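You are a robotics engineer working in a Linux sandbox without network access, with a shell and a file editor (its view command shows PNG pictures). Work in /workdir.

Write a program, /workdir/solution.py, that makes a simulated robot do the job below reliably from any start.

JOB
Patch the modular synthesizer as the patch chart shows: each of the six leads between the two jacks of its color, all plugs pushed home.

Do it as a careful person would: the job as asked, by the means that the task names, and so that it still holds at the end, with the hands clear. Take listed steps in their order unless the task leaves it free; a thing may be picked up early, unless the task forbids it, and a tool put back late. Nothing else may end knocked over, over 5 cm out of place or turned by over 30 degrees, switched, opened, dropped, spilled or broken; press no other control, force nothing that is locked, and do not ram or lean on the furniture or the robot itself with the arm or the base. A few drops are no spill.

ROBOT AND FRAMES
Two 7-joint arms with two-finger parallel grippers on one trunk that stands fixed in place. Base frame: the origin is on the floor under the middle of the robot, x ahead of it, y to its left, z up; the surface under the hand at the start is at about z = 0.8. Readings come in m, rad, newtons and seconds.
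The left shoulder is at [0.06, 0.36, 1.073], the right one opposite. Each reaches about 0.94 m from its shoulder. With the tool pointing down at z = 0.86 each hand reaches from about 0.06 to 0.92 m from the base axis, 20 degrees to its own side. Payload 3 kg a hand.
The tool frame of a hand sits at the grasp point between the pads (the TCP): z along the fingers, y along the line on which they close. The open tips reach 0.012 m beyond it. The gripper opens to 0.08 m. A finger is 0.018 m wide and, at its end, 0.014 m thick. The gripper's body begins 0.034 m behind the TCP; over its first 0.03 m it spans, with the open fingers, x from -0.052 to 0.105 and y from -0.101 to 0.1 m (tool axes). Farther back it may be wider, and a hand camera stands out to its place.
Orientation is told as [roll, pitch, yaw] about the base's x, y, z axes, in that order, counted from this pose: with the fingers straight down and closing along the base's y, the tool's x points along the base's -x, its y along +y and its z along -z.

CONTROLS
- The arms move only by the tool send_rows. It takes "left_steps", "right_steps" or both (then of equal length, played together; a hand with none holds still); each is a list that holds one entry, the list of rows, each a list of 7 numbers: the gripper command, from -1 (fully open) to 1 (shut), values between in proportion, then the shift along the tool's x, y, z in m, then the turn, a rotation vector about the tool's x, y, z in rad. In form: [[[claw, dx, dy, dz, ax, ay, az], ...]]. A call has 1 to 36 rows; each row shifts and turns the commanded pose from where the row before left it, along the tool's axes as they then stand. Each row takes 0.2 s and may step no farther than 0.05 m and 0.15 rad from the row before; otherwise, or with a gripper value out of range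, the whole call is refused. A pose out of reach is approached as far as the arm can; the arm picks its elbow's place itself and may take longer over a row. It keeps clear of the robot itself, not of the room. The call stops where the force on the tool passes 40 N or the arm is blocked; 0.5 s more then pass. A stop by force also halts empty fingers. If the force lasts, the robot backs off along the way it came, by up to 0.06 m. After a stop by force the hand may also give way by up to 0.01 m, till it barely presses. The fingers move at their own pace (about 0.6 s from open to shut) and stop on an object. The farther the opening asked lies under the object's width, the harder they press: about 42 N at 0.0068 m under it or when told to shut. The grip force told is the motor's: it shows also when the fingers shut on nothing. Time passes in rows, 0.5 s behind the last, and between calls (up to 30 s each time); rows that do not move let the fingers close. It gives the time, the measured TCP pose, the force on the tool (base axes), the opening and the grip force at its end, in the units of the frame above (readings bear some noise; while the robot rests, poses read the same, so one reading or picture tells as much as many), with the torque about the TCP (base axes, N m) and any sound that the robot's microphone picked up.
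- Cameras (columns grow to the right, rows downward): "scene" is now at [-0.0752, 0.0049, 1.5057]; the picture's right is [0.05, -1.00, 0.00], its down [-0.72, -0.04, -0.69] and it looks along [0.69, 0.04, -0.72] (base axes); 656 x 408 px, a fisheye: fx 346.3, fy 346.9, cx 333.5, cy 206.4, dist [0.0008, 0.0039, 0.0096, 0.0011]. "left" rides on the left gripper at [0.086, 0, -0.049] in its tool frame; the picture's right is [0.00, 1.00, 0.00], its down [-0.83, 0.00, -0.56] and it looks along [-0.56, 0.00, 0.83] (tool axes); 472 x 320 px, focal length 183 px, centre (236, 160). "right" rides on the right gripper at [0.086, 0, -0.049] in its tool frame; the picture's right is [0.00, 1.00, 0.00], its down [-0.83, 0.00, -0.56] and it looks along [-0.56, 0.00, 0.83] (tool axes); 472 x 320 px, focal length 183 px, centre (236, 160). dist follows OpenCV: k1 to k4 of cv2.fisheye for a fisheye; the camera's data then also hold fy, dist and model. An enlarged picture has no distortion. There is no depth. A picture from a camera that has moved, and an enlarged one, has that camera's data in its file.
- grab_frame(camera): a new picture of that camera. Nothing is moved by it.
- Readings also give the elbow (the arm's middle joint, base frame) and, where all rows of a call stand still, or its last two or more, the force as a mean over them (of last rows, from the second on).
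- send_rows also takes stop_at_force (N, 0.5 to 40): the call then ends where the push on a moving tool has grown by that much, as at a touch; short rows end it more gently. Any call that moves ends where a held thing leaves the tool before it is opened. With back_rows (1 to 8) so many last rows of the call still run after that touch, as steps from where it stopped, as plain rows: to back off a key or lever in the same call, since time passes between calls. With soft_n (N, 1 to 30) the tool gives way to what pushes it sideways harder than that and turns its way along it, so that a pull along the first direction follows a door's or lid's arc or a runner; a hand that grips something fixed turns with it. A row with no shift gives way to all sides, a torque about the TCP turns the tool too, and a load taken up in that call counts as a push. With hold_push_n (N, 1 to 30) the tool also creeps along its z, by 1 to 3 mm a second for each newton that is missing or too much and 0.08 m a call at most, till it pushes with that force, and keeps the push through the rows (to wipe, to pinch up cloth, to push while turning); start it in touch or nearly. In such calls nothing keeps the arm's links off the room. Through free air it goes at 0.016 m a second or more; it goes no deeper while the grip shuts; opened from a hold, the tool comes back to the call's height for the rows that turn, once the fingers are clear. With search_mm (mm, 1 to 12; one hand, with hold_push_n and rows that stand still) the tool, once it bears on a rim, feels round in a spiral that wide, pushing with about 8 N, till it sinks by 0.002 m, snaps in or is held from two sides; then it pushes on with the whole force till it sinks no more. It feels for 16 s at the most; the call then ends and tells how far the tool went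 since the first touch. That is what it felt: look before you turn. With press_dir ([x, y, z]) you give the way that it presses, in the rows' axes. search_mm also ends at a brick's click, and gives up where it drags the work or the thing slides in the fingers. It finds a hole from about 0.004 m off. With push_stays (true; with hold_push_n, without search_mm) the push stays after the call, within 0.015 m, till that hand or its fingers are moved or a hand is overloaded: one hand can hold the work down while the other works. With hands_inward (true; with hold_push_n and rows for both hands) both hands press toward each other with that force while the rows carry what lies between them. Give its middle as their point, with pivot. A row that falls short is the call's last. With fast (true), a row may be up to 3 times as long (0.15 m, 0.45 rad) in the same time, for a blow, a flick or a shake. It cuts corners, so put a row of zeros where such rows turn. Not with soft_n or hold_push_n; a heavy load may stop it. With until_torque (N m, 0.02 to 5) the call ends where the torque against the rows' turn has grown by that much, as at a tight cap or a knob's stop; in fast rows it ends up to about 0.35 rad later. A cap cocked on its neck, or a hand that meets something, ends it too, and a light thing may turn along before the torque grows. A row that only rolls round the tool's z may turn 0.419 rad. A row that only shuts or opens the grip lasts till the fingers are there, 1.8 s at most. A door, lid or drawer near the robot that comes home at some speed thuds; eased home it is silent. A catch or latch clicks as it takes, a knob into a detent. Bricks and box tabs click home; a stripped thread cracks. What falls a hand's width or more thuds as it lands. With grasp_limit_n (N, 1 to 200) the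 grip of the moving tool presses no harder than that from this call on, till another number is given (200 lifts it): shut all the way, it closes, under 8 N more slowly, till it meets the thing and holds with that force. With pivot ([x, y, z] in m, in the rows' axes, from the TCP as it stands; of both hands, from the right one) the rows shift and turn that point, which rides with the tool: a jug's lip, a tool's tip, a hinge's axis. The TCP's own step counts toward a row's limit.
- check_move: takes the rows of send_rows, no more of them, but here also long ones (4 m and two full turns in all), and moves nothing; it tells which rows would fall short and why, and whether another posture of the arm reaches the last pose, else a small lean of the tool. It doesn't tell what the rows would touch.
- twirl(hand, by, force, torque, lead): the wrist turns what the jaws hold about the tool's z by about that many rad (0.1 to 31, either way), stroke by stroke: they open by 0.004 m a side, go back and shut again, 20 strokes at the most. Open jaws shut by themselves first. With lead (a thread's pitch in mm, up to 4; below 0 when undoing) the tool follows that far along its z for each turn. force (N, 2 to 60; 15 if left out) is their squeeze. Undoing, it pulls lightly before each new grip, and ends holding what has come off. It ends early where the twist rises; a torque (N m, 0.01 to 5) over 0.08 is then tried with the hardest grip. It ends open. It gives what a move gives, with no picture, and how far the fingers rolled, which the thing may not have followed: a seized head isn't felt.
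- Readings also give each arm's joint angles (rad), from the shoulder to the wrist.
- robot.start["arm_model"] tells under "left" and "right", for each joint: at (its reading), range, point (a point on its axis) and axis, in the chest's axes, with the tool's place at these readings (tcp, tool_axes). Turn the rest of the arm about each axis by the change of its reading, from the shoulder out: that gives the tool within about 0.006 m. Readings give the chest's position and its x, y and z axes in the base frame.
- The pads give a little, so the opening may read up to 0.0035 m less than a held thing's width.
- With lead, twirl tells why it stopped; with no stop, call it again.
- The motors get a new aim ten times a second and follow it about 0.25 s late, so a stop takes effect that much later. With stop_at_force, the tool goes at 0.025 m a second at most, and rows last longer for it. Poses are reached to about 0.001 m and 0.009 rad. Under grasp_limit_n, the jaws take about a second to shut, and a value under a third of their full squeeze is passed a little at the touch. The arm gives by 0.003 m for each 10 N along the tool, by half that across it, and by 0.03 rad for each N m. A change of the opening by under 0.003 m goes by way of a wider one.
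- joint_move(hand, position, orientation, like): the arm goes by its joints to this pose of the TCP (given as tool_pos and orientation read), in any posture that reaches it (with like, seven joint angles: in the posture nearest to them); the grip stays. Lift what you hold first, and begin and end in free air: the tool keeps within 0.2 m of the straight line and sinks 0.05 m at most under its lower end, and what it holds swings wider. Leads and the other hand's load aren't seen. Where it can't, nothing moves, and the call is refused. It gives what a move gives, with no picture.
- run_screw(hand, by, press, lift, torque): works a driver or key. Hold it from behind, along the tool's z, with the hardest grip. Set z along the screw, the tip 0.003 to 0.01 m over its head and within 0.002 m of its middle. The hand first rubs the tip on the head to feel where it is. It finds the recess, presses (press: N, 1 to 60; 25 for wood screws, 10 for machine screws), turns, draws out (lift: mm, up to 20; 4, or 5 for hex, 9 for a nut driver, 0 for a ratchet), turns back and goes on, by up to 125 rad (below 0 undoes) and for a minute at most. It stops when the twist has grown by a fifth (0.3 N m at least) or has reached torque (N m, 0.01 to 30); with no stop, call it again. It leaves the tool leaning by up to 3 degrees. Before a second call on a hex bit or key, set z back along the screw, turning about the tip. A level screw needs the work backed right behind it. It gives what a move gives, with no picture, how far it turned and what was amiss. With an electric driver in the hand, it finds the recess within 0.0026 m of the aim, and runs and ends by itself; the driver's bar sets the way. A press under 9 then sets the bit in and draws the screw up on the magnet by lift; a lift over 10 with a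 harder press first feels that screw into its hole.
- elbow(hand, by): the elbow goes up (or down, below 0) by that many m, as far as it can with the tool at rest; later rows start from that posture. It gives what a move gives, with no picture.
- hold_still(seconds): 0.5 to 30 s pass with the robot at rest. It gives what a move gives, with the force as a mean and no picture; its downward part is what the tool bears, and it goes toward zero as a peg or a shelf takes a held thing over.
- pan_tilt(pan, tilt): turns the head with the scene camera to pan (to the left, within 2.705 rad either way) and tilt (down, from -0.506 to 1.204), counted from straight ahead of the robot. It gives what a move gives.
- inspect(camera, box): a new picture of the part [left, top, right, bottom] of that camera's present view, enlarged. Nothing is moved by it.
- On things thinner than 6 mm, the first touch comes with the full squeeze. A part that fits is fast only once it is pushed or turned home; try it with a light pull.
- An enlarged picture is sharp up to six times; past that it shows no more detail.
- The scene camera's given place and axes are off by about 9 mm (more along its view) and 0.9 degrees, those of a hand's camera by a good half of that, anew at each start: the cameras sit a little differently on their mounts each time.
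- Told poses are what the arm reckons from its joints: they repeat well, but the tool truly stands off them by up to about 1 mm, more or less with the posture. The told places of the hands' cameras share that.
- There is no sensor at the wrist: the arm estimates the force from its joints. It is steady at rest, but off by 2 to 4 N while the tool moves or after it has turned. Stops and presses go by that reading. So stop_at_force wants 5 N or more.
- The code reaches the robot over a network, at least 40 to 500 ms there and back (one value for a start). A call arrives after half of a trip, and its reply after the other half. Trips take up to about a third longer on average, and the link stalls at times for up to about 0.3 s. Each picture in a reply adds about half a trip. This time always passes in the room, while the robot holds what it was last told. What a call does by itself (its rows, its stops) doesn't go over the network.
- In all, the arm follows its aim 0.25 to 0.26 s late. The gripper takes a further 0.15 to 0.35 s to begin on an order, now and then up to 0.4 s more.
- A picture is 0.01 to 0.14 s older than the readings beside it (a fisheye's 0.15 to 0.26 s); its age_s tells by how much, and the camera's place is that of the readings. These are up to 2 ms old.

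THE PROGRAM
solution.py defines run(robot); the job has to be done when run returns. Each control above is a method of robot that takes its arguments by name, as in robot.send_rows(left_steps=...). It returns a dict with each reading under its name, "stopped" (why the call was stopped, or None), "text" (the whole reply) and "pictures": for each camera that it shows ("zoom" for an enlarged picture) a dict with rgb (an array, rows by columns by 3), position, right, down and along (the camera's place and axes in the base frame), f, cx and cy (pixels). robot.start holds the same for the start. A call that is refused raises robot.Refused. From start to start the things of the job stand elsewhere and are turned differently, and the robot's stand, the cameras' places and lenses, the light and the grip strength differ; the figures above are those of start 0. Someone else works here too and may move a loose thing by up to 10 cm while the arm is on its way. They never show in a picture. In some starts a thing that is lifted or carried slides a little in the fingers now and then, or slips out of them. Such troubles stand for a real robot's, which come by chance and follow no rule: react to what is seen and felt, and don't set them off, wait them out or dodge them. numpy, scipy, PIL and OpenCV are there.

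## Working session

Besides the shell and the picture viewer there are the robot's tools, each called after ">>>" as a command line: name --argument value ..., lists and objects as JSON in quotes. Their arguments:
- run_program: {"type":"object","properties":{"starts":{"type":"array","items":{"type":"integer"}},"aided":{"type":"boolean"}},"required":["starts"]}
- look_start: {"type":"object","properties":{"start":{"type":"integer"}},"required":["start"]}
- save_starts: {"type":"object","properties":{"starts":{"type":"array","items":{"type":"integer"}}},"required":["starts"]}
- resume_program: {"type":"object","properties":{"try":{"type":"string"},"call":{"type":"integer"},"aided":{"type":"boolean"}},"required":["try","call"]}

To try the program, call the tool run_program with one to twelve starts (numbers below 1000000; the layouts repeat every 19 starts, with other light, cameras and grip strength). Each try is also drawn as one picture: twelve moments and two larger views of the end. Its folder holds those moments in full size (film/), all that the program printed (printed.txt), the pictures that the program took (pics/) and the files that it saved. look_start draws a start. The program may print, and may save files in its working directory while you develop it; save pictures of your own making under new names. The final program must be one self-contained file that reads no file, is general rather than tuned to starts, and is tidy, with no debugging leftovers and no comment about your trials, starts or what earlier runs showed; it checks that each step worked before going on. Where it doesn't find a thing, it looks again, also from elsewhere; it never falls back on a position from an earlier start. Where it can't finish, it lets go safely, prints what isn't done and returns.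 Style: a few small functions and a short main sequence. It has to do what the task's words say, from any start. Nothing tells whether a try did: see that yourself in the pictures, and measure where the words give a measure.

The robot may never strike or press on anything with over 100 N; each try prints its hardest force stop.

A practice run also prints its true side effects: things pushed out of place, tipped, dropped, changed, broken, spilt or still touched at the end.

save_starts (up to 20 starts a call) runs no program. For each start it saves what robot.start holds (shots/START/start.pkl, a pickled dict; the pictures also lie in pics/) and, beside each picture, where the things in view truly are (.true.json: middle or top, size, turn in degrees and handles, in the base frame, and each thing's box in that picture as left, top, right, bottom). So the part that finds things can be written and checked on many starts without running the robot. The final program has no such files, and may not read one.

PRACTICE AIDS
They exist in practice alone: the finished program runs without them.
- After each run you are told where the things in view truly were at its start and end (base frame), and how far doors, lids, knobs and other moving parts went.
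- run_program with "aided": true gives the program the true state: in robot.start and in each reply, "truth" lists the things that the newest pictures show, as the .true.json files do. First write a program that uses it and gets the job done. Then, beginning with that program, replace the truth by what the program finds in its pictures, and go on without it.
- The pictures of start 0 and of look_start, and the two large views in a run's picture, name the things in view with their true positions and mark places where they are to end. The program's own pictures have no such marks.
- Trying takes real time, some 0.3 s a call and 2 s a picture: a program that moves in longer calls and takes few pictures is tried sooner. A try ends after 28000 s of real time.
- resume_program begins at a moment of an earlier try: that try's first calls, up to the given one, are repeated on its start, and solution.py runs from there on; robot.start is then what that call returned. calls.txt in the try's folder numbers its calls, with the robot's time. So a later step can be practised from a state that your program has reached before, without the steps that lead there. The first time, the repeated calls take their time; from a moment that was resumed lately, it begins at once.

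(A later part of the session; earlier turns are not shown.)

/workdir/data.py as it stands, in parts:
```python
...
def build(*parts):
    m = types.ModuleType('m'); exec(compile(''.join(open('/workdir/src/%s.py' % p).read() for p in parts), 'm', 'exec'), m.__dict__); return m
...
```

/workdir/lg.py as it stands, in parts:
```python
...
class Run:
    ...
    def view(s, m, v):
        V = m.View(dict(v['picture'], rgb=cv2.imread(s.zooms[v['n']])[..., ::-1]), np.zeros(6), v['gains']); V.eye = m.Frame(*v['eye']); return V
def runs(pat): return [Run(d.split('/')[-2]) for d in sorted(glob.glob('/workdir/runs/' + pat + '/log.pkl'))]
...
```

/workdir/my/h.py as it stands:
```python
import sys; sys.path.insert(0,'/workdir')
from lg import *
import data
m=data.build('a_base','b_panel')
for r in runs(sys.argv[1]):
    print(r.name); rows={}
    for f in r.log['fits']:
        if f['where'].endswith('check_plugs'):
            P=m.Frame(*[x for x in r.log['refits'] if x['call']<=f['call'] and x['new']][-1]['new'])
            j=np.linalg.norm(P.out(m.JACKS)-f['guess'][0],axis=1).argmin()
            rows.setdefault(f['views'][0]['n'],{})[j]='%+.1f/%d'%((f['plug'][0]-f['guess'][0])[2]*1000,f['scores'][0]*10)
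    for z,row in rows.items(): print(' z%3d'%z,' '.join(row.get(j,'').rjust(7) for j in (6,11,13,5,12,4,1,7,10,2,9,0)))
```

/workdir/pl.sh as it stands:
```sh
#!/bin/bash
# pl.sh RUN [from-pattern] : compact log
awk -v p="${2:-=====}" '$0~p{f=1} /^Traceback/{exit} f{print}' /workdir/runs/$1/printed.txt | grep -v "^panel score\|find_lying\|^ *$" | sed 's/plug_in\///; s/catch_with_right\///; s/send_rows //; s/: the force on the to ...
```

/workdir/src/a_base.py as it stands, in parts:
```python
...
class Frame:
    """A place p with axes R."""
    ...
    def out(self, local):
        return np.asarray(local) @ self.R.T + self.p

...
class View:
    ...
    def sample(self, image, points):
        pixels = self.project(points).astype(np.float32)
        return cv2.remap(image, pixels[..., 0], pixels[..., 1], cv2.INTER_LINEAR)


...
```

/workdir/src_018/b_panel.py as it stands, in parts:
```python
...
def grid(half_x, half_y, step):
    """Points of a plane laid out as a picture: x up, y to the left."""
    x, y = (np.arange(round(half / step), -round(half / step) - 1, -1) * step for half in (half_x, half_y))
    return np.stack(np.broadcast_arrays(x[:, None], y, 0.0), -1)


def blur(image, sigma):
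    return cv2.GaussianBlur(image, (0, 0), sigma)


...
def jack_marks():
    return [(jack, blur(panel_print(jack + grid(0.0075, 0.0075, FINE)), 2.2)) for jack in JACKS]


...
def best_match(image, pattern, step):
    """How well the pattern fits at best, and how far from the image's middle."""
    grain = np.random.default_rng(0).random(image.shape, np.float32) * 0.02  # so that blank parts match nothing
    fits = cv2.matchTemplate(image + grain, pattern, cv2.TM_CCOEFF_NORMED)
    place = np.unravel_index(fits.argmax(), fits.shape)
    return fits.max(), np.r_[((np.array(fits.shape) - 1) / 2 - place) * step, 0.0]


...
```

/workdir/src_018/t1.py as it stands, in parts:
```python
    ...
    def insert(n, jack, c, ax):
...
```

>>> run_program --starts '[50,20,23,24,27,28]'

```text
start 50: the program ran to its end; ended at 769 s after 533 calls; force stops 0; side effects: none; picture: runs/019_start50/film.png
truly, at the start (base frame, m): green patch lead middle [0.546, 0.153, 0.803]; green plug middle [0.546, 0.293, 0.806], turned 178.0 degrees; green plug middle [0.536, 0.014, 0.806], turned 178.0 degrees; orange patch lead middle [0.585, 0.12, 0.803]; orange plug middle [0.58, 0.259, 0.806], turned -180.0 degrees; orange plug middle [0.58, -0.02, 0.806], turned -180.0 degrees; red patch lead middle [0.622, 0.115, 0.803]; red plug middle [0.618, 0.254, 0.806], turned 179.0 degrees; red plug middle [0.615, -0.025, 0.806], turned 179.0 degrees; purple patch lead middle [0.666, 0.143, 0.803]; purple plug middle [0.663, 0.282, 0.806], turned 179.0 degrees; purple plug middle [0.658, 0.003, 0.806], turned 179.0 degrees; yellow patch lead middle [0.701, 0.161, 0.803]; yellow plug middle [0.697, 0.3, 0.806], turned 179.0 degrees; yellow plug middle [0.694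, 0.021, 0.806], turned 179.0 degrees; blue patch lead middle [0.743, 0.132, 0.803]
truly, at the end (base frame, m): green patch lead middle [0.598, -0.24, 0.915]; green plug middle [0.596, -0.199, 0.851], turned -180.0 degrees; green plug middle [0.557, -0.237, 0.851], turned -177.0 degrees; orange patch lead middle [0.599, -0.353, 0.913]; orange plug middle [0.598, -0.31, 0.851], turned -176.0 degrees; orange plug middle [0.558, -0.348, 0.851], turned 180.0 degrees; red patch lead middle [0.575, -0.173, 0.926]; red plug middle [0.596, -0.125, 0.851], turned 145.0 degrees; red plug middle [0.556, -0.2, 0.851], turned -179.0 degrees; purple patch lead middle [0.605, -0.309, 0.912]; purple plug middle [0.557, -0.274, 0.851], turned -179.0 degrees; purple plug middle [0.598, -0.347, 0.851], turned -179.0 degrees; yellow patch lead middle [0.6, -0.153, 0.917]; yellow plug middle [0.555, -0.126, 0.851], turned -175.0 degrees; yellow plug middle [0.596, -0.162, 0.851], turned -179.0 degrees; blue patch lead middle [0.579, -0.314, 0.922]
.1  0.6 -2.7] [0.  0.1] [0.69]
   fit check_plugs orange z151 [-0.2  0.1 -1.3] [-0.2 -0.9] [0.72]
   fit check_plugs orange z151 [-0.   0.3 -0. ] [-0.4 -0.1] [0.57]
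   fit check_plugs blue z151 [-0.1  0.3 -1.5] [-0.  -1.3] [0.8]
   fit check_plugs blue z151 [0.1 0.5 1.2] [0.3 0.5] [0.66]
   fit check_plugs yellow z151 [-0.  -0.3 -0.6] [0.2 0.8] [0.76]
   fit check_plugs yellow z151 [-0.2 -0.2 -0.6] [-0.3  1.7] [0.79]
   fit check_plugs green z151 [-0.1 -0.  -2. ] [-0.   0.5] [0.65]
   fit check_plugs green z151 [-0.   0.2 -0.1] [ 0.  -0.2] [0.24]
   fit check_plugs red z151 [-0.  -0.3 -3.1] [ 0.2 -0.1] [0.54]
   fit check_plugs red z151 [-0.1  0.2 -0.2] [-0.5 -0.7] [0.64]
   marks [10] [ 0.3 -0.4  0.3  2.5]
   panel [0.5758, -0.2374, 0.8419] 0.5
   fit check_plugs green z152 [-0. -0.  0.] [-0.   0.8] [0.7]
   fit check_plugs red z152 [-0.2 -1.1 -2.8] [-0.3  0.3] [0.61]
plugged {6: 1, 11: 1, 13: 1, 5: 1, 12: 1, 4: 1, 1: 1, 7: 1, 10: 1, 9: 1, 0: 1, 2: 1}
END t 769.2 calls 533 zooms 153

start 20: the program ran to its end; ended at 1047 s after 771 calls; force stops 0; side effects: none; picture: runs/019_start20/film.png
truly, at the start (base frame, m): green patch lead middle [0.56, 0.13, 0.803]; green plug middle [0.552, 0.27, 0.806], turned -179.0 degrees; green plug middle [0.556, -0.009, 0.806], turned -179.0 degrees; orange patch lead middle [0.597, 0.154, 0.803]; orange plug middle [0.594, 0.294, 0.806], turned 179.0 degrees; orange plug middle [0.59, 0.015, 0.806], turned 179.0 degrees; red patch lead middle [0.636, 0.115, 0.803]; red plug middle [0.631, 0.254, 0.806], turned 180.0 degrees; red plug middle [0.631, -0.025, 0.806], turned 180.0 degrees; purple patch lead middle [0.665, 0.129, 0.803]; purple plug middle [0.66, 0.268, 0.806], turned -180.0 degrees; purple plug middle [0.66, -0.01, 0.806], turned 180.0 degrees; yellow patch lead middle [0.705, 0.156, 0.803]; yellow plug middle [0.699, 0.296, 0.806], turned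 -180.0 degrees; yellow plug middle [0.7, 0.017, 0.806], turned -180.0 degrees; blue patch lead middle [0.738, 0.121, 0.803]
truly, at the end (base frame, m): green patch lead middle [0.608, -0.234, 0.914]; green plug middle [0.606, -0.195, 0.851], turned 179.0 degrees; green plug middle [0.565, -0.232, 0.851], turned -174.0 degrees; orange patch lead middle [0.548, -0.276, 0.88]; orange plug middle [0.604, -0.306, 0.851], turned 174.0 degrees; orange plug middle [0.483, -0.276, 0.783], turned 60.0 degrees; red patch lead middle [0.584, -0.166, 0.927]; red plug middle [0.607, -0.121, 0.851], turned 138.0 degrees; red plug middle [0.565, -0.195, 0.851], turned -176.0 degrees; purple patch lead middle [0.605, -0.308, 0.921]; purple plug middle [0.564, -0.269, 0.851], turned -180.0 degrees; purple plug middle [0.603, -0.343, 0.851], turned -179.0 degrees; yellow patch lead middle [0.609, -0.148, 0.92]; yellow plug middle [0.566, -0.121, 0.851], turned 180.0 degrees; yellow plug middle [0.606, -0.159, 0.851], turned -177.0 degrees; blue patch lead middle [0.559, -0.291, 0.918]
3 -0.3 -0.2  1.7]
   panel [0.5855, -0.2319, 0.839] -0.57
   fit check_plugs purple z294 [-0.  -0.   2.4] [-0.4 -1.5] [0.64]
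   fit check_plugs purple z294 [ 0.1 -0.8 -0.4] [ 0.  -1.1] [0.37]
   fit check_plugs blue z294 [-0.1  0.  -1.6] [-0.2 -1. ] [0.77]
   fit check_plugs blue z294 [-0.   0.3  1.7] [0.1 0.4] [0.68]
   fit check_plugs yellow z294 [ 0.1 -0.2  0.5] [0.1 0.3] [0.68]
   fit check_plugs yellow z294 [-0.1 -0.3 -0. ] [-0.2  1.8] [0.79]
   fit check_plugs green z294 [-0.1  0.4 -1. ] [0. 0.] [0.62]
   fit check_plugs green z294 [-0.  -0.4 -1.2] [ 0.1 -0.8] [0.34]
   fit check_plugs red z294 [-0.   0.8 -1. ] [0.  1.8] [0.58]
   fit check_plugs red z294 [-0.1 -0.2  0.9] [-0.1 -0.1] [0.74]
   marks [11] [-0.3  0.3  0.3  0.9]
   panel [0.5853, -0.2316, 0.839] -0.52
   fit check_plugs green z295 [-0.1  0.1 -0.7] [-0.4  0.7] [0.75]
plugged {6: 1, 11: 1, 12: 1, 4: 1, 1: 1, 7: 1, 10: 1, 9: 1, 0: 1, 2: 1}
Not done: these leads are not patched: orange
END t 1047.1 calls 771 zooms 296

start 23: the program ran to its end; ended at 786 s after 533 calls; force stops 0; side effects: none; picture: runs/019_start23/film.png
truly, at the start (base frame, m): green patch lead middle [0.546, 0.071, 0.803]; green plug middle [0.554, 0.211, 0.806], turned 175.0 degrees; green plug middle [0.528, -0.067, 0.806], turned 175.0 degrees; orange patch lead middle [0.589, 0.075, 0.803]; orange plug middle [0.591, 0.215, 0.806], turned 177.0 degrees; orange plug middle [0.577, -0.064, 0.806], turned 177.0 degrees; red patch lead middle [0.624, 0.037, 0.803]; red plug middle [0.627, 0.176, 0.806], turned 177.0 degrees; red plug middle [0.61, -0.102, 0.806], turned 177.0 degrees; purple patch lead middle [0.661, 0.072, 0.803]; purple plug middle [0.657, 0.212, 0.806], turned 179.0 degrees; purple plug middle [0.654, -0.067, 0.806], turned 179.0 degrees; yellow patch lead middle [0.695, 0.079, 0.803]; yellow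 plug middle [0.696, 0.219, 0.806], turned 178.0 degrees; yellow plug middle [0.685, -0.06, 0.806], turned 178.0 degrees; blue patch lead middle [0.771, 0.115, 0.803]
truly, at the end (base frame, m): green patch lead middle [0.592, -0.292, 0.911]; green plug middle [0.593, -0.249, 0.851], turned 174.0 degrees; green plug middle [0.551, -0.284, 0.851], turned 180.0 degrees; orange patch lead middle [0.585, -0.403, 0.911]; orange plug middle [0.586, -0.36, 0.851], turned 177.0 degrees; orange plug middle [0.543, -0.395, 0.851], turned -180.0 degrees; red patch lead middle [0.572, -0.222, 0.926]; red plug middle [0.598, -0.176, 0.851], turned 139.0 degrees; red plug middle [0.553, -0.247, 0.851], turned 177.0 degrees; purple patch lead middle [0.592, -0.361, 0.914]; purple plug middle [0.548, -0.321, 0.851], turned 177.0 degrees; purple plug middle [0.583, -0.397, 0.851], turned -178.0 degrees; yellow patch lead middle [0.603, -0.198, 0.914]; yellow plug middle [0.557, -0.173, 0.851], turned 175.0 degrees; yellow plug middle [0.595, -0.213, 0.851], turned -175.0 degrees; blue patch lead middle [0.57, -0.365, 0.921]
_plugs #526 t 772.8
   marks [13] [-0.9  0.1 -0.2 -3.5]
   panel [0.5698, -0.2853, 0.8404] -3.8
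   fit check_plugs purple z151 [-0.1  0.   0.3] [ 0.  -1.9] [0.7]
   fit check_plugs purple z151 [-0.1  1.2 -0. ] [-0.3  1.4] [0.66]
   fit check_plugs orange z151 [-0.1 -0.1 -0.7] [-0.2 -0.8] [0.77]
   fit check_plugs orange z151 [-0.1  0.1 -0.2] [-0.4 -0.4] [0.69]
   fit check_plugs blue z151 [-0.1  0.2 -1.1] [ 0.3 -1. ] [0.77]
   fit check_plugs blue z151 [-0.1  0.5  1.6] [-0.3  1. ] [0.78]
   fit check_plugs yellow z151 [0.1 0.2 1.5] [0.2 1.1] [0.71]
   fit check_plugs yellow z151 [ 0.   0.  -0.7] [ 0.2 -0.2] [0.81]
   fit check_plugs green z151 [-0.1  0.2 -0.7] [-0.  -0.6] [0.67]
   fit check_plugs green z151 [ 0.  -0.5 -0.1] [ 0.1 -0.7] [0.39]
   fit check_plugs red z151 [-0.1 -1.  -1. ] [-0.3 -1.9] [0.54]
   fit check_plugs red z151 [-0.1 -0.5  0.1] [-0.3  0.6] [0.68]
plugged {6: 1, 11: 1, 13: 1, 5: 1, 12: 1, 4: 1, 1: 1, 7: 1, 10: 1, 2: 1, 9: 1, 0: 1}
END t 786.3 calls 533 zooms 152

start 24: the program ran to its end; ended at 896 s after 540 calls; force stops 0; side effects: none; picture: runs/019_start24/film.png
truly, at the start (base frame, m): green patch lead middle [0.535, 0.069, 0.803]; green plug middle [0.531, 0.208, 0.806], turned 179.0 degrees; green plug middle [0.528, -0.071, 0.806], turned 179.0 degrees; orange patch lead middle [0.58, 0.068, 0.803]; orange plug middle [0.576, 0.207, 0.806], turned 180.0 degrees; orange plug middle [0.574, -0.072, 0.806], turned 180.0 degrees; red patch lead middle [0.622, 0.062, 0.803]; red plug middle [0.605, 0.2, 0.806], turned -175.0 degrees; red plug middle [0.628, -0.078, 0.806], turned -175.0 degrees; purple patch lead middle [0.666, 0.053, 0.803]; purple plug middle [0.663, 0.192, 0.806], turned 179.0 degrees; purple plug middle [0.659, -0.087, 0.806], turned 179.0 degrees; yellow patch lead middle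 [0.706, 0.07, 0.803]; yellow plug middle [0.702, 0.21, 0.806], turned 180.0 degrees; yellow plug middle [0.699, -0.069, 0.806], turned 180.0 degrees; blue patch lead middle [0.752, 0.06, 0.803]
truly, at the end (base frame, m): green patch lead middle [0.616, -0.274, 0.911]; green plug middle [0.612, -0.232, 0.851], turned -179.0 degrees; green plug middle [0.573, -0.271, 0.851], turned -172.0 degrees; orange patch lead middle [0.619, -0.385, 0.912]; orange plug middle [0.616, -0.343, 0.851], turned -177.0 degrees; orange plug middle [0.577, -0.382, 0.851], turned -174.0 degrees; red patch lead middle [0.589, -0.206, 0.926]; red plug middle [0.609, -0.158, 0.851], turned 142.0 degrees; red plug middle [0.571, -0.234, 0.851], turned -171.0 degrees; purple patch lead middle [0.622, -0.343, 0.914]; purple plug middle [0.574, -0.307, 0.851], turned -176.0 degrees; purple plug middle [0.617, -0.38, 0.851], turned -177.0 degrees; yellow patch lead middle [0.616, -0.184, 0.914]; yellow plug middle [0.568, -0.16, 0.851], turned -177.0 degrees; yellow plug middle [0.61, -0.195, 0.851], turned -172.0 degrees; blue patch lead middle [0.6, -0.35, 0.92]
k_plugs #533 t 883.1
   marks [12] [-1.9  0.5  1.3 -2. ]
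   panel [0.5936, -0.2707, 0.8402] 2.17
   fit check_plugs purple z154 [-0.1  0.3 -1.2] [-0.6 -1.5] [0.69]
   fit check_plugs purple z154 [-0.1  0.4 -2.1] [-0.2 -0.2] [0.7]
   fit check_plugs orange z154 [-0.1 -0.  -1.8] [-0.4 -0.5] [0.8]
   fit check_plugs orange z154 [-0.1  0.2 -1.7] [-0.5 -0.2] [0.74]
   fit check_plugs blue z154 [-0.1  0.  -2. ] [ 0.2 -1.2] [0.85]
   fit check_plugs blue z154 [ 0.1 -0.1 -1.1] [ 0.1 -1.7] [0.74]
   fit check_plugs yellow z154 [ 0.   0.1 -0.4] [-0.   0.6] [0.73]
   fit check_plugs yellow z154 [ 0.1  0.3 -1.7] [0. 0.] [0.85]
   fit check_plugs green z154 [-0.1  0.  -1. ] [-0.3 -0.2] [0.73]
   fit check_plugs green z154 [-0.  -0.7 -1.3] [-0.3 -0.7] [0.37]
   fit check_plugs red z154 [-0.   0.9 -2.3] [-0.1  1.4] [0.56]
   fit check_plugs red z154 [-0.1  0.  -1.2] [-0.2 -0.7] [0.6]
plugged {6: 1, 11: 1, 13: 1, 5: 1, 12: 1, 4: 1, 1: 1, 7: 1, 10: 1, 2: 1, 9: 1, 0: 1}
END t 896.0 calls 540 zooms 155

start 27: the program ran to its end; ended at 969 s after 535 calls; force stops 0; side effects: none; picture: runs/019_start27/film.png
truly, at the start (base frame, m): green patch lead middle [0.562, 0.109, 0.803]; green plug middle [0.557, 0.249, 0.806], turned 180.0 degrees; green plug middle [0.556, -0.03, 0.806], turned 180.0 degrees; orange patch lead middle [0.593, 0.079, 0.803]; orange plug middle [0.588, 0.218, 0.806], turned 180.0 degrees; orange plug middle [0.588, -0.061, 0.806], turned 180.0 degrees; red patch lead middle [0.628, 0.081, 0.803]; red plug middle [0.621, 0.22, 0.806], turned -179.0 degrees; red plug middle [0.625, -0.059, 0.806], turned -179.0 degrees; purple patch lead middle [0.665, 0.075, 0.803]; purple plug middle [0.666, 0.215, 0.806], turned 178.0 degrees; purple plug middle [0.654, -0.064, 0.806], turned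 178.0 degrees; yellow patch lead middle [0.701, 0.085, 0.803]; yellow plug middle [0.696, 0.224, 0.806], turned 180.0 degrees; yellow plug middle [0.696, -0.055, 0.806], turned 180.0 degrees; blue patch lead middle [0.778, 0.111, 0.803]
truly, at the end (base frame, m): green patch lead middle [0.609, -0.282, 0.909]; green plug middle [0.606, -0.24, 0.851], turned 178.0 degrees; green plug middle [0.565, -0.275, 0.851], turned 178.0 degrees; orange patch lead middle [0.602, -0.393, 0.912]; orange plug middle [0.602, -0.351, 0.851], turned 179.0 degrees; orange plug middle [0.56, -0.386, 0.851], turned 177.0 degrees; red patch lead middle [0.586, -0.209, 0.927]; red plug middle [0.61, -0.166, 0.851], turned 138.0 degrees; red plug middle [0.566, -0.238, 0.851], turned 180.0 degrees; purple patch lead middle [0.608, -0.351, 0.916]; purple plug middle [0.563, -0.312, 0.851], turned -178.0 degrees; purple plug middle [0.6, -0.388, 0.851], turned 177.0 degrees; yellow patch lead middle [0.613, -0.191, 0.919]; yellow plug middle [0.569, -0.165, 0.851], turned 178.0 degrees; yellow plug middle [0.608, -0.203, 0.851], turned 178.0 degrees; blue patch lead middle [0.583, -0.347, 0.926]
  0.3 -0. ] [-0. -1.] [0.72]
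   fit check_plugs purple z151 [-0.1  0.3 -1. ] [-0.1  0.1] [0.71]
   fit check_plugs orange z151 [-0.1 -0.2  0.1] [-0.4 -0.5] [0.81]
   fit check_plugs orange z151 [-0.2  0.1  0.1] [-0.2  0.3] [0.77]
   fit check_plugs blue z151 [-0.1 -0.  -0.8] [-0.2 -0.8] [0.85]
   fit check_plugs blue z151 [0.1 0.4 1.2] [0.1 0.4] [0.76]
   fit check_plugs yellow z151 [ 0.  -0.2  1.2] [0.3 0.2] [0.64]
   fit check_plugs yellow z151 [ 0.1 -0.1  0.1] [0.1 0.2] [0.82]
   fit check_plugs green z151 [-0.  -0.  -0.9] [ 0.2 -0.7] [0.68]
   fit check_plugs green z151 [ 0.  -0.4 -1.9] [ 0. -0.] [0.33]
   fit check_plugs red z151 [-0.1 -1.4 -0.8] [-0.1 -2.2] [0.54]
   fit check_plugs red z151 [-0.  -0.1 -0.4] [-0.2 -0.1] [0.72]
   marks [12] [ 0.2 -0.6  0.   0.3]
   panel [0.5854, -0.2754, 0.84] -2.73
   fit check_plugs green z152 [ 0.1  0.2 -0.2] [0.4 1.6] [0.73]
plugged {6: 1, 11: 1, 13: 1, 5: 1, 12: 1, 4: 1, 1: 1, 7: 1, 10: 1, 9: 1, 0: 1, 2: 1}
END t 968.4 calls 535 zooms 153

start 28: the program ran to its end; ended at 833 s after 536 calls; force stops 0; side effects: none; picture: runs/019_start28/film.png
truly, at the start (base frame, m): green patch lead middle [0.59, 0.002, 0.803]; green plug middle [0.588, 0.142, 0.806], turned 179.0 degrees; green plug middle [0.581, -0.137, 0.806], turned 179.0 degrees; orange patch lead middle [0.631, 0.043, 0.803]; orange plug middle [0.625, 0.183, 0.806], turned -180.0 degrees; orange plug middle [0.626, -0.096, 0.806], turned -180.0 degrees; red patch lead middle [0.674, 0.054, 0.803]; red plug middle [0.659, 0.193, 0.806], turned -176.0 degrees; red plug middle [0.678, -0.085, 0.806], turned -176.0 degrees; purple patch lead middle [0.715, 0.029, 0.803]; purple plug middle [0.71, 0.168, 0.806], turned 180.0 degrees; purple plug middle [0.71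, -0.111, 0.806], turned 180.0 degrees; yellow patch lead middle [0.751, 0.035, 0.803]; yellow plug middle [0.746, 0.174, 0.806], turned 180.0 degrees; yellow plug middle [0.746, -0.105, 0.806], turned 180.0 degrees; blue patch lead middle [0.787, 0.045, 0.803]
truly, at the end (base frame, m): green patch lead middle [0.638, -0.332, 0.909]; green plug middle [0.636, -0.288, 0.851], turned 178.0 degrees; green plug middle [0.595, -0.325, 0.851], turned -173.0 degrees; orange patch lead middle [0.637, -0.442, 0.91]; orange plug middle [0.635, -0.399, 0.851], turned -180.0 degrees; orange plug middle [0.595, -0.436, 0.851], turned -176.0 degrees; red patch lead middle [0.614, -0.262, 0.926]; red plug middle [0.636, -0.215, 0.851], turned 139.0 degrees; red plug middle [0.595, -0.288, 0.851], turned -174.0 degrees; purple patch lead middle [0.642, -0.399, 0.912]; purple plug middle [0.595, -0.362, 0.851], turned 180.0 degrees; purple plug middle [0.635, -0.437, 0.851], turned -173.0 degrees; yellow patch lead middle [0.642, -0.237, 0.915]; yellow plug middle [0.595, -0.214, 0.851], turned -179.0 degrees; yellow plug middle [0.636, -0.252, 0.851], turned -175.0 degrees; blue patch lead middle [0.621, -0.407, 0.919]
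0.3  0.7] [ 0.2 -2.8] [0.59]
   fit check_plugs purple z152 [-0.1  0.4 -1.6] [ 0.  -0.2] [0.75]
   fit check_plugs orange z152 [-0.1 -0.2 -0.8] [-0.3 -0.3] [0.76]
   fit check_plugs orange z152 [-0.1 -0.1 -0.7] [-0.1 -0.6] [0.6]
   fit check_plugs blue z152 [-0.2  0.3 -1.6] [ 0.3 -0.9] [0.82]
   fit check_plugs blue z152 [0.1 0.5 0.5] [0.3 0.8] [0.68]
   fit check_plugs yellow z152 [0.1 0.4 0.2] [0.4 0.5] [0.75]
   fit check_plugs yellow z152 [ 0.1  0.1 -1.2] [0.3 0.1] [0.82]
   fit check_plugs green z152 [-0.1  0.3 -2. ] [0.3 0.4] [0.68]
   fit check_plugs green z152 [-0.   0.5 -2.5] [-0.3 -1.1] [0.33]
   fit check_plugs red z152 [-0.1  0.7 -1.4] [-0.4  0.6] [0.63]
   fit check_plugs red z152 [-0.1 -0.   0.9] [-0.4  0.8] [0.63]
   marks [11] [-0.  -0.   0.4  0.7]
   panel [0.6147, -0.3255, 0.8402] -0.28
   fit check_plugs green z153 [-0.   0.2  0. ] [-0.   1.7] [0.71]
plugged {6: 1, 11: 1, 13: 1, 5: 1, 12: 1, 4: 1, 1: 1, 7: 1, 10: 1, 9: 1, 0: 1, 2: 1}
END t 833.0 calls 536 zooms 154
```

```bash
cd /workdir; grep -c Setback runs/019*/printed.txt; ./pl.sh 019_start20 "pick_up orange" | grep -v "fit check_plugs\|^   [rl] \[\|park" | head -120
```

```text
runs/019_start20/printed.txt:8
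runs/019_start23/printed.txt:0
runs/019_start24/printed.txt:0
runs/019_start27/printed.txt:0
runs/019_start28/printed.txt:0
runs/019_start50/printed.txt:0
-- pick_up orange #132 t 193.9
   fit pick_up orange z43 [-0.1  0.5  3.5] [-0.   0.2] [0.84]
-- catch orange #148 t 218.7
   fit catch orange z44 [-2.1 -2.3  4.1] [-2.1 -0.2] [0.76 0.69]
   fit catch orange z46 [-0.  -1.4  0.3] [-0.6  2.7] [0.79 0.84]
-- plug_in orange 13 #161 t 234.9
   marks [10] [-1.5 -0.2  0.8 -3.4]
   fit plug_in orange z49 [-0.1  0.3  0.3] [ 0.5 -0.4] [0.56 0.64]
   marks [1, 12] [ 0.3 -0.   0.4 -1.5]
   #174 push_home ['heard: snap']
   pushed [ 0.343  0.498 13.55 ] [ 1.7 -4.2 21.4]
-- hand_over orange 13 #177 t 256.0
   fit hand_over orange z53 [-0.  -1.8 -1.9] [-0.   2.8] [0.87]
   between 27.3
-- plug_in orange 5 #185 t 270.5
   marks [13] [-0.3 -0.2  0.2  0.6]
   fit plug_in orange z55 [-2.5 -0.5 -2.1] [0.6 0.3] [0.63 0.64]
   marks [7, 16] [ 0.6 -0.2  0.4  0.9]
   #198 push_home ['heard: snap']
   pushed [-0.854 -0.154 14.362] [ 1.7 -0.8 14.1]
   peek z59 [ 0.1 -1.   0.7]
-- check_plugs #208 t 305.2
   marks [17] [-0.8  0.5 -0.2  3.9]
   panel [0.5873, -0.2324, 0.839] 0.06
plugged {6: 1, 11: 1, 13: 1, 5: 1}
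-- pick_up blue #211 t 309.8
   fit pick_up blue z66 [-0.2  0.7  1.5] [-0.  -2.1] [0.8]
-- catch blue #227 t 334.2
   fit catch blue z67 [-6.1 -2.5 -1.2] [-4.1  2.6] [0.71 0.93]
   fit catch blue z69 [-0.2  0.2  0.1] [ 0.4 -0.3] [0.79 1.  ]
-- plug_in blue 12 #240 t 350.0
   marks [13] [-1.8 -0.2  0.6 -3.7]
   fit plug_in blue z72 [-0.5 -0.1  0.2] [ 0.1 -0.6] [0.65 0.63]
   marks [3, 15] [ 0.4  0.1  0.3 -0.7]
   #253 push_home ['heard: snap']
   pushed [ 0.516  0.49  13.959] [ 2.9 -2.6 22.2]
-- hand_over blue 12 #256 t 371.5
   fit hand_over blue z76 [ 0.  -0.9  0.8] [-0.   1.3] [0.94]
   between 25.9
-- plug_in blue 4 #264 t 385.8
   marks [19] [-0.1 -0.2  0.5  0.2]
   fit plug_in blue z78 [-3.5 -1.8 -1.6] [ 1.3 -0.6] [0.78 0.54]
   marks [8, 18] [0.5 0.2 0.4 0.4]
   #277 push_home ['heard: snap']
   pushed [ 0.068  0.769 14.428] [ 0.2 -3.  19.3]
   peek z82 [ 2.1 -0.7  1. ]
-- check_plugs #287 t 424.6
   marks [17] [ 0.7  0.2 -0.2  3.2]
   panel [0.5869, -0.2323, 0.839] 0.03
plugged {6: 1, 11: 1, 13: 1, 5: 1, 12: 1, 4: 1}
-- pick_up yellow #290 t 429.1
   fit pick_up yellow z89 [0.  1.1 2.9] [-0.1  0.4] [0.92]
-- catch yellow #306 t 453.6
   fit catch yellow z90 [ 0.4 -5.1 -1.6] [-2.6  1.4] [0.8  0.91]
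   fit catch yellow z92 [-0.3  0.4  0.6] [0.4 0.1] [0.87 1.01]
-- plug_in yellow 1 #319 t 470.5
   marks [16] [-1.2 -0.1  0.4 -3.5]
   fit plug_in yellow z95 [-1.1 -0.4 -0.3] [ 0.6 -0.6] [0.71 0.49]
   marks [5, 14] [ 0.5 -0.2  0.3 -1.3]
   #332 push_home ['heard: snap']
   pushed [-0.31   0.537 13.819] [ 0.6 -1.1 20. ]
-- hand_over yellow 1 #335 t 493.8
   fit hand_over yellow z99 [-0.1  0.2 -0.9] [-0.   1.7] [0.96]
   between 26.9
-- plug_in yellow 7 #343 t 509.9
   marks [12] [-0.3 -0.1  0.2  1. ]
   fit plug_in yellow z101 [-2.9  0.  -1.1] [ 0.2 -1.3] [0.71 0.61]
   marks [5, 12] [0.1 0.5 0.4 0.2]
   #356 push_home ['heard: snap']
   pushed [-0.339 -0.521 15.238] [ 1.  -3.  15.9]
   peek z105 [1.2 0.5 0.8]
-- check_plugs #366 t 543.7
   marks [17] [-1.   0.  -0.   3.6]
   panel [0.5871, -0.2322, 0.839] 0.03
plugged {6: 1, 11: 1, 13: 1, 5: 1, 12: 1, 4: 1, 1: 1, 7: 1}
-- pick_up green #369 t 548.2
   fit pick_up green z112 [-0.1 -0.2  1.5] [0.  1.8] [0.75]
-- catch green #385 t 573.0
   fit catch green z113 [-6.5 -6.   3. ] [-3.6  1.2] [0.71 0.85]
   fit catch green z115 [1.2 1.3 0.2] [1.  0.3] [0.8  0.97]
-- plug_in green 10 #398 t 589.2
   marks [16] [-1.5 -0.2  0.9 -3.2]
   fit plug_in green z118 [-0.5 -0.1 -0.1] [ 0.1 -0.3] [0.48 0.66]
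   marks [2, 14] [ 0.6 -0.   0.3 -0.7]
   #411 push_home ['heard: snap']
   pushed [-0.21   0.256 14.647] [ 0.6 -2.6 20.2]
-- hand_over green 10 #414 t 610.3
   fit hand_over green z122 [-0.   0.5  0.5] [-0.   4.5] [0.88]
   between 25.1
-- plug_in green 2 #422 t 624.7
   marks [13] [-0.3 -0.1  0.5  0.1]
   fit plug_in green z124 [-2.7 -1.  -2.3] [ 1.9 -1.2] [0.6  0.66]
   marks [8, 16] [ 0.4 -0.2  0.5 -0.7]
   #435 push_home ['heard: snap']
   pushed [-1.011  0.44  13.92 ] [-1.1 -4.8 18.7]
   peek z128 [1.7 0.4 1.4]
-- check_plugs #445 t 660.5
   marks [14] [-1.3 -1.4  0.1  4.3]
   panel [0.587, -0.2321, 0.839] 0.02
   marks [10] [-0.2 -0.1 -0.1  0.6]
   panel [0.5868, -0.2322, 0.839] 0.05
   marks [14] [-1.2 -0.2 -0.1  0.3]
   panel [0.5875, -0.2324, 0.839] 0.07
plugged {6: 1, 11: 1, 13: 1, 12: 1, 4: 1, 1: 1, 7: 1, 10: 1, 2: 1}
-- unplug 13 #454 t 673.9
   marks [8] [-2.1 -0.1  0.7 -2.5]
   peek z133 [-1.8  1.7  0.7]
   #464 unplug ['heard: pop']
   peek z134 [ 0.2 -0.6  0.3]
-- hand_back orange #467 t 695.9
   #468 hand_back ['stopped in row 33 (right hand): the held thing left the tool; the commanded pose is now the measured one']
   SHORT by [-0.004  0.117  0.008] r [ 0.516 -0.185  1.115] F [-2.2, 1.9, 0.9] gap 0.0 q [-1.6, 0.6, 2.1, 2.2, -0.4, 1.2, 0.8] el [0.13, -0.52, 1.35]
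   SHORT by [ 0.    -0.044  0.   ] l [0.508 0.03  1.116] F [-3.3, -1.0, 1.9] gap 0.0299 q [0.6, -0.0, -0.3, 2.3, 1.4, 1.2, -1.7] el [0.12, 0.34, 1.39]
Setback: a move was cut short (stopped in row 33 (right hand): the held thing left the tool; the commanded pose is now the measured one).
-- pick_up orange #469 t 704.8
Setback: the orange lead is not in sight.
-- pick_up orange #497 t 731.4
Setback: the orange lead is not in sight.
-- pick_up orange #526 t 757.1
Setback: the orange lead is not in sight.
```

```bash
cd /workdir && python my/h.py 019_start20 | head -12; python lg.py z 019_start20 2 1.0 106 129-131
```

```text
019_start20
 z 37  -0.6/7  +1.1/6                                                                                
 z 60  -0.6/7  +0.7/6  +1.1/7  -0.7/6                                                                
 z 83  -1.2/7  +1.1/6  +1.2/6  +1.5/5  +2.0/7  -1.5/6                                                
 z106  -1.7/6  +1.7/6  +1.6/6  +1.2/6  +1.2/7  -0.8/7  -0.6/6  +1.1/7                                
 z129  -1.2/6  +1.1/6  +1.5/6  -2.1/3  +1.9/7  -0.9/6  +0.3/7  +1.2/7  +1.3/6  +1.6/5                
 z130                          +4.1/2                                                                
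 z131                          +0.5/3                                                                
 z192  +0.0/4  +1.4/6                  +1.3/7  -1.1/7  -1.2/6  +1.1/8  +0.9/6  +2.4/6                
 z271  +0.6/4  +1.2/6                  +1.8/7  -1.6/7  -0.4/6  +1.2/7  +1.0/6  +3.8/6                
 z272                                                                          +0.6/7                
 z294  -2.4/6  +0.4/3                  +1.6/7  -1.7/6  -0.5/6  +0.0/7  +1.0/6  +1.2/3  +1.0/5  -0.9/7
```

View /workdir/my/a.png

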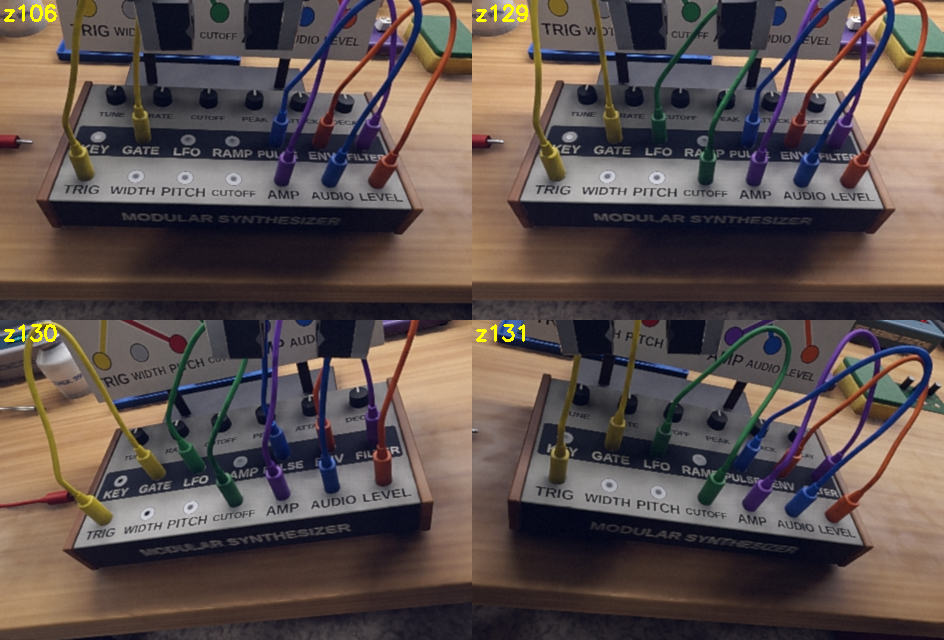

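```bash
cd /workdir && cat > my/ej.py <<'E'
import sys; sys.path.insert(0,'/workdir')
from lg import *
import data
m=data.build('a_base','b_panel')
marks=m.jack_marks()
E=[];F=[]
for r in runs(sys.argv[1]):
    S=r.log['states']
    for x in r.log['refits']:
        if x['where'].startswith('check_plugs') and x['new']:
            s=S[max(n for n in S if n<x['call'])]
            if r.name=='019_start20' and x['call']>455: continue
            v=r.view(m,x['views'][0]); P=m.Frame(*x['new'])
            for j,(place,pattern) in enumerate(marks):
                pts=P.out(place+m.grid(*np.array(pattern.shape)//2*m.FINE+0.001,m.FINE))
                sc,_=m.best_match(m.blur(v.sample(v.gray,pts),1.5),pattern,m.FINE)
                (F if j in s['plugged'] else E).append((sc,j,r.name,x['views'][0]['n']))
for name,L in (('empty',E),('full',F)):
    for row in (0,1):
        a=np.array([l[0] for l in L if l[1]//7==row]); print(name,row,len(a),np.percentile(a,[0,1,5,10,50,90,99,100]))
print(sorted(F)[-5:])
E
python my/ej.py '01[89]*'
```

```text
empty 0 372 [0.65 0.74 0.76 0.78 0.9  0.95 0.97 0.97]
empty 1 372 [0.43 0.62 0.71 0.74 0.84 0.91 0.94 0.95]
full 0 314 [-0.47 -0.39 -0.28 -0.23 -0.05  0.25  0.37  0.41]
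full 1 314 [0.05 0.06 0.07 0.07 0.1  0.14 0.26 0.28]
[(np.float32(0.367423), 1, '018_start22', 106), (np.float32(0.37533647), 1, '019_start28', 152), (np.float32(0.39765516), 1, '019_start20', 130), (np.float32(0.40479323), 1, '019_start20', 129), (np.float32(0.40875483), 1, '018_start29', 158)]
```

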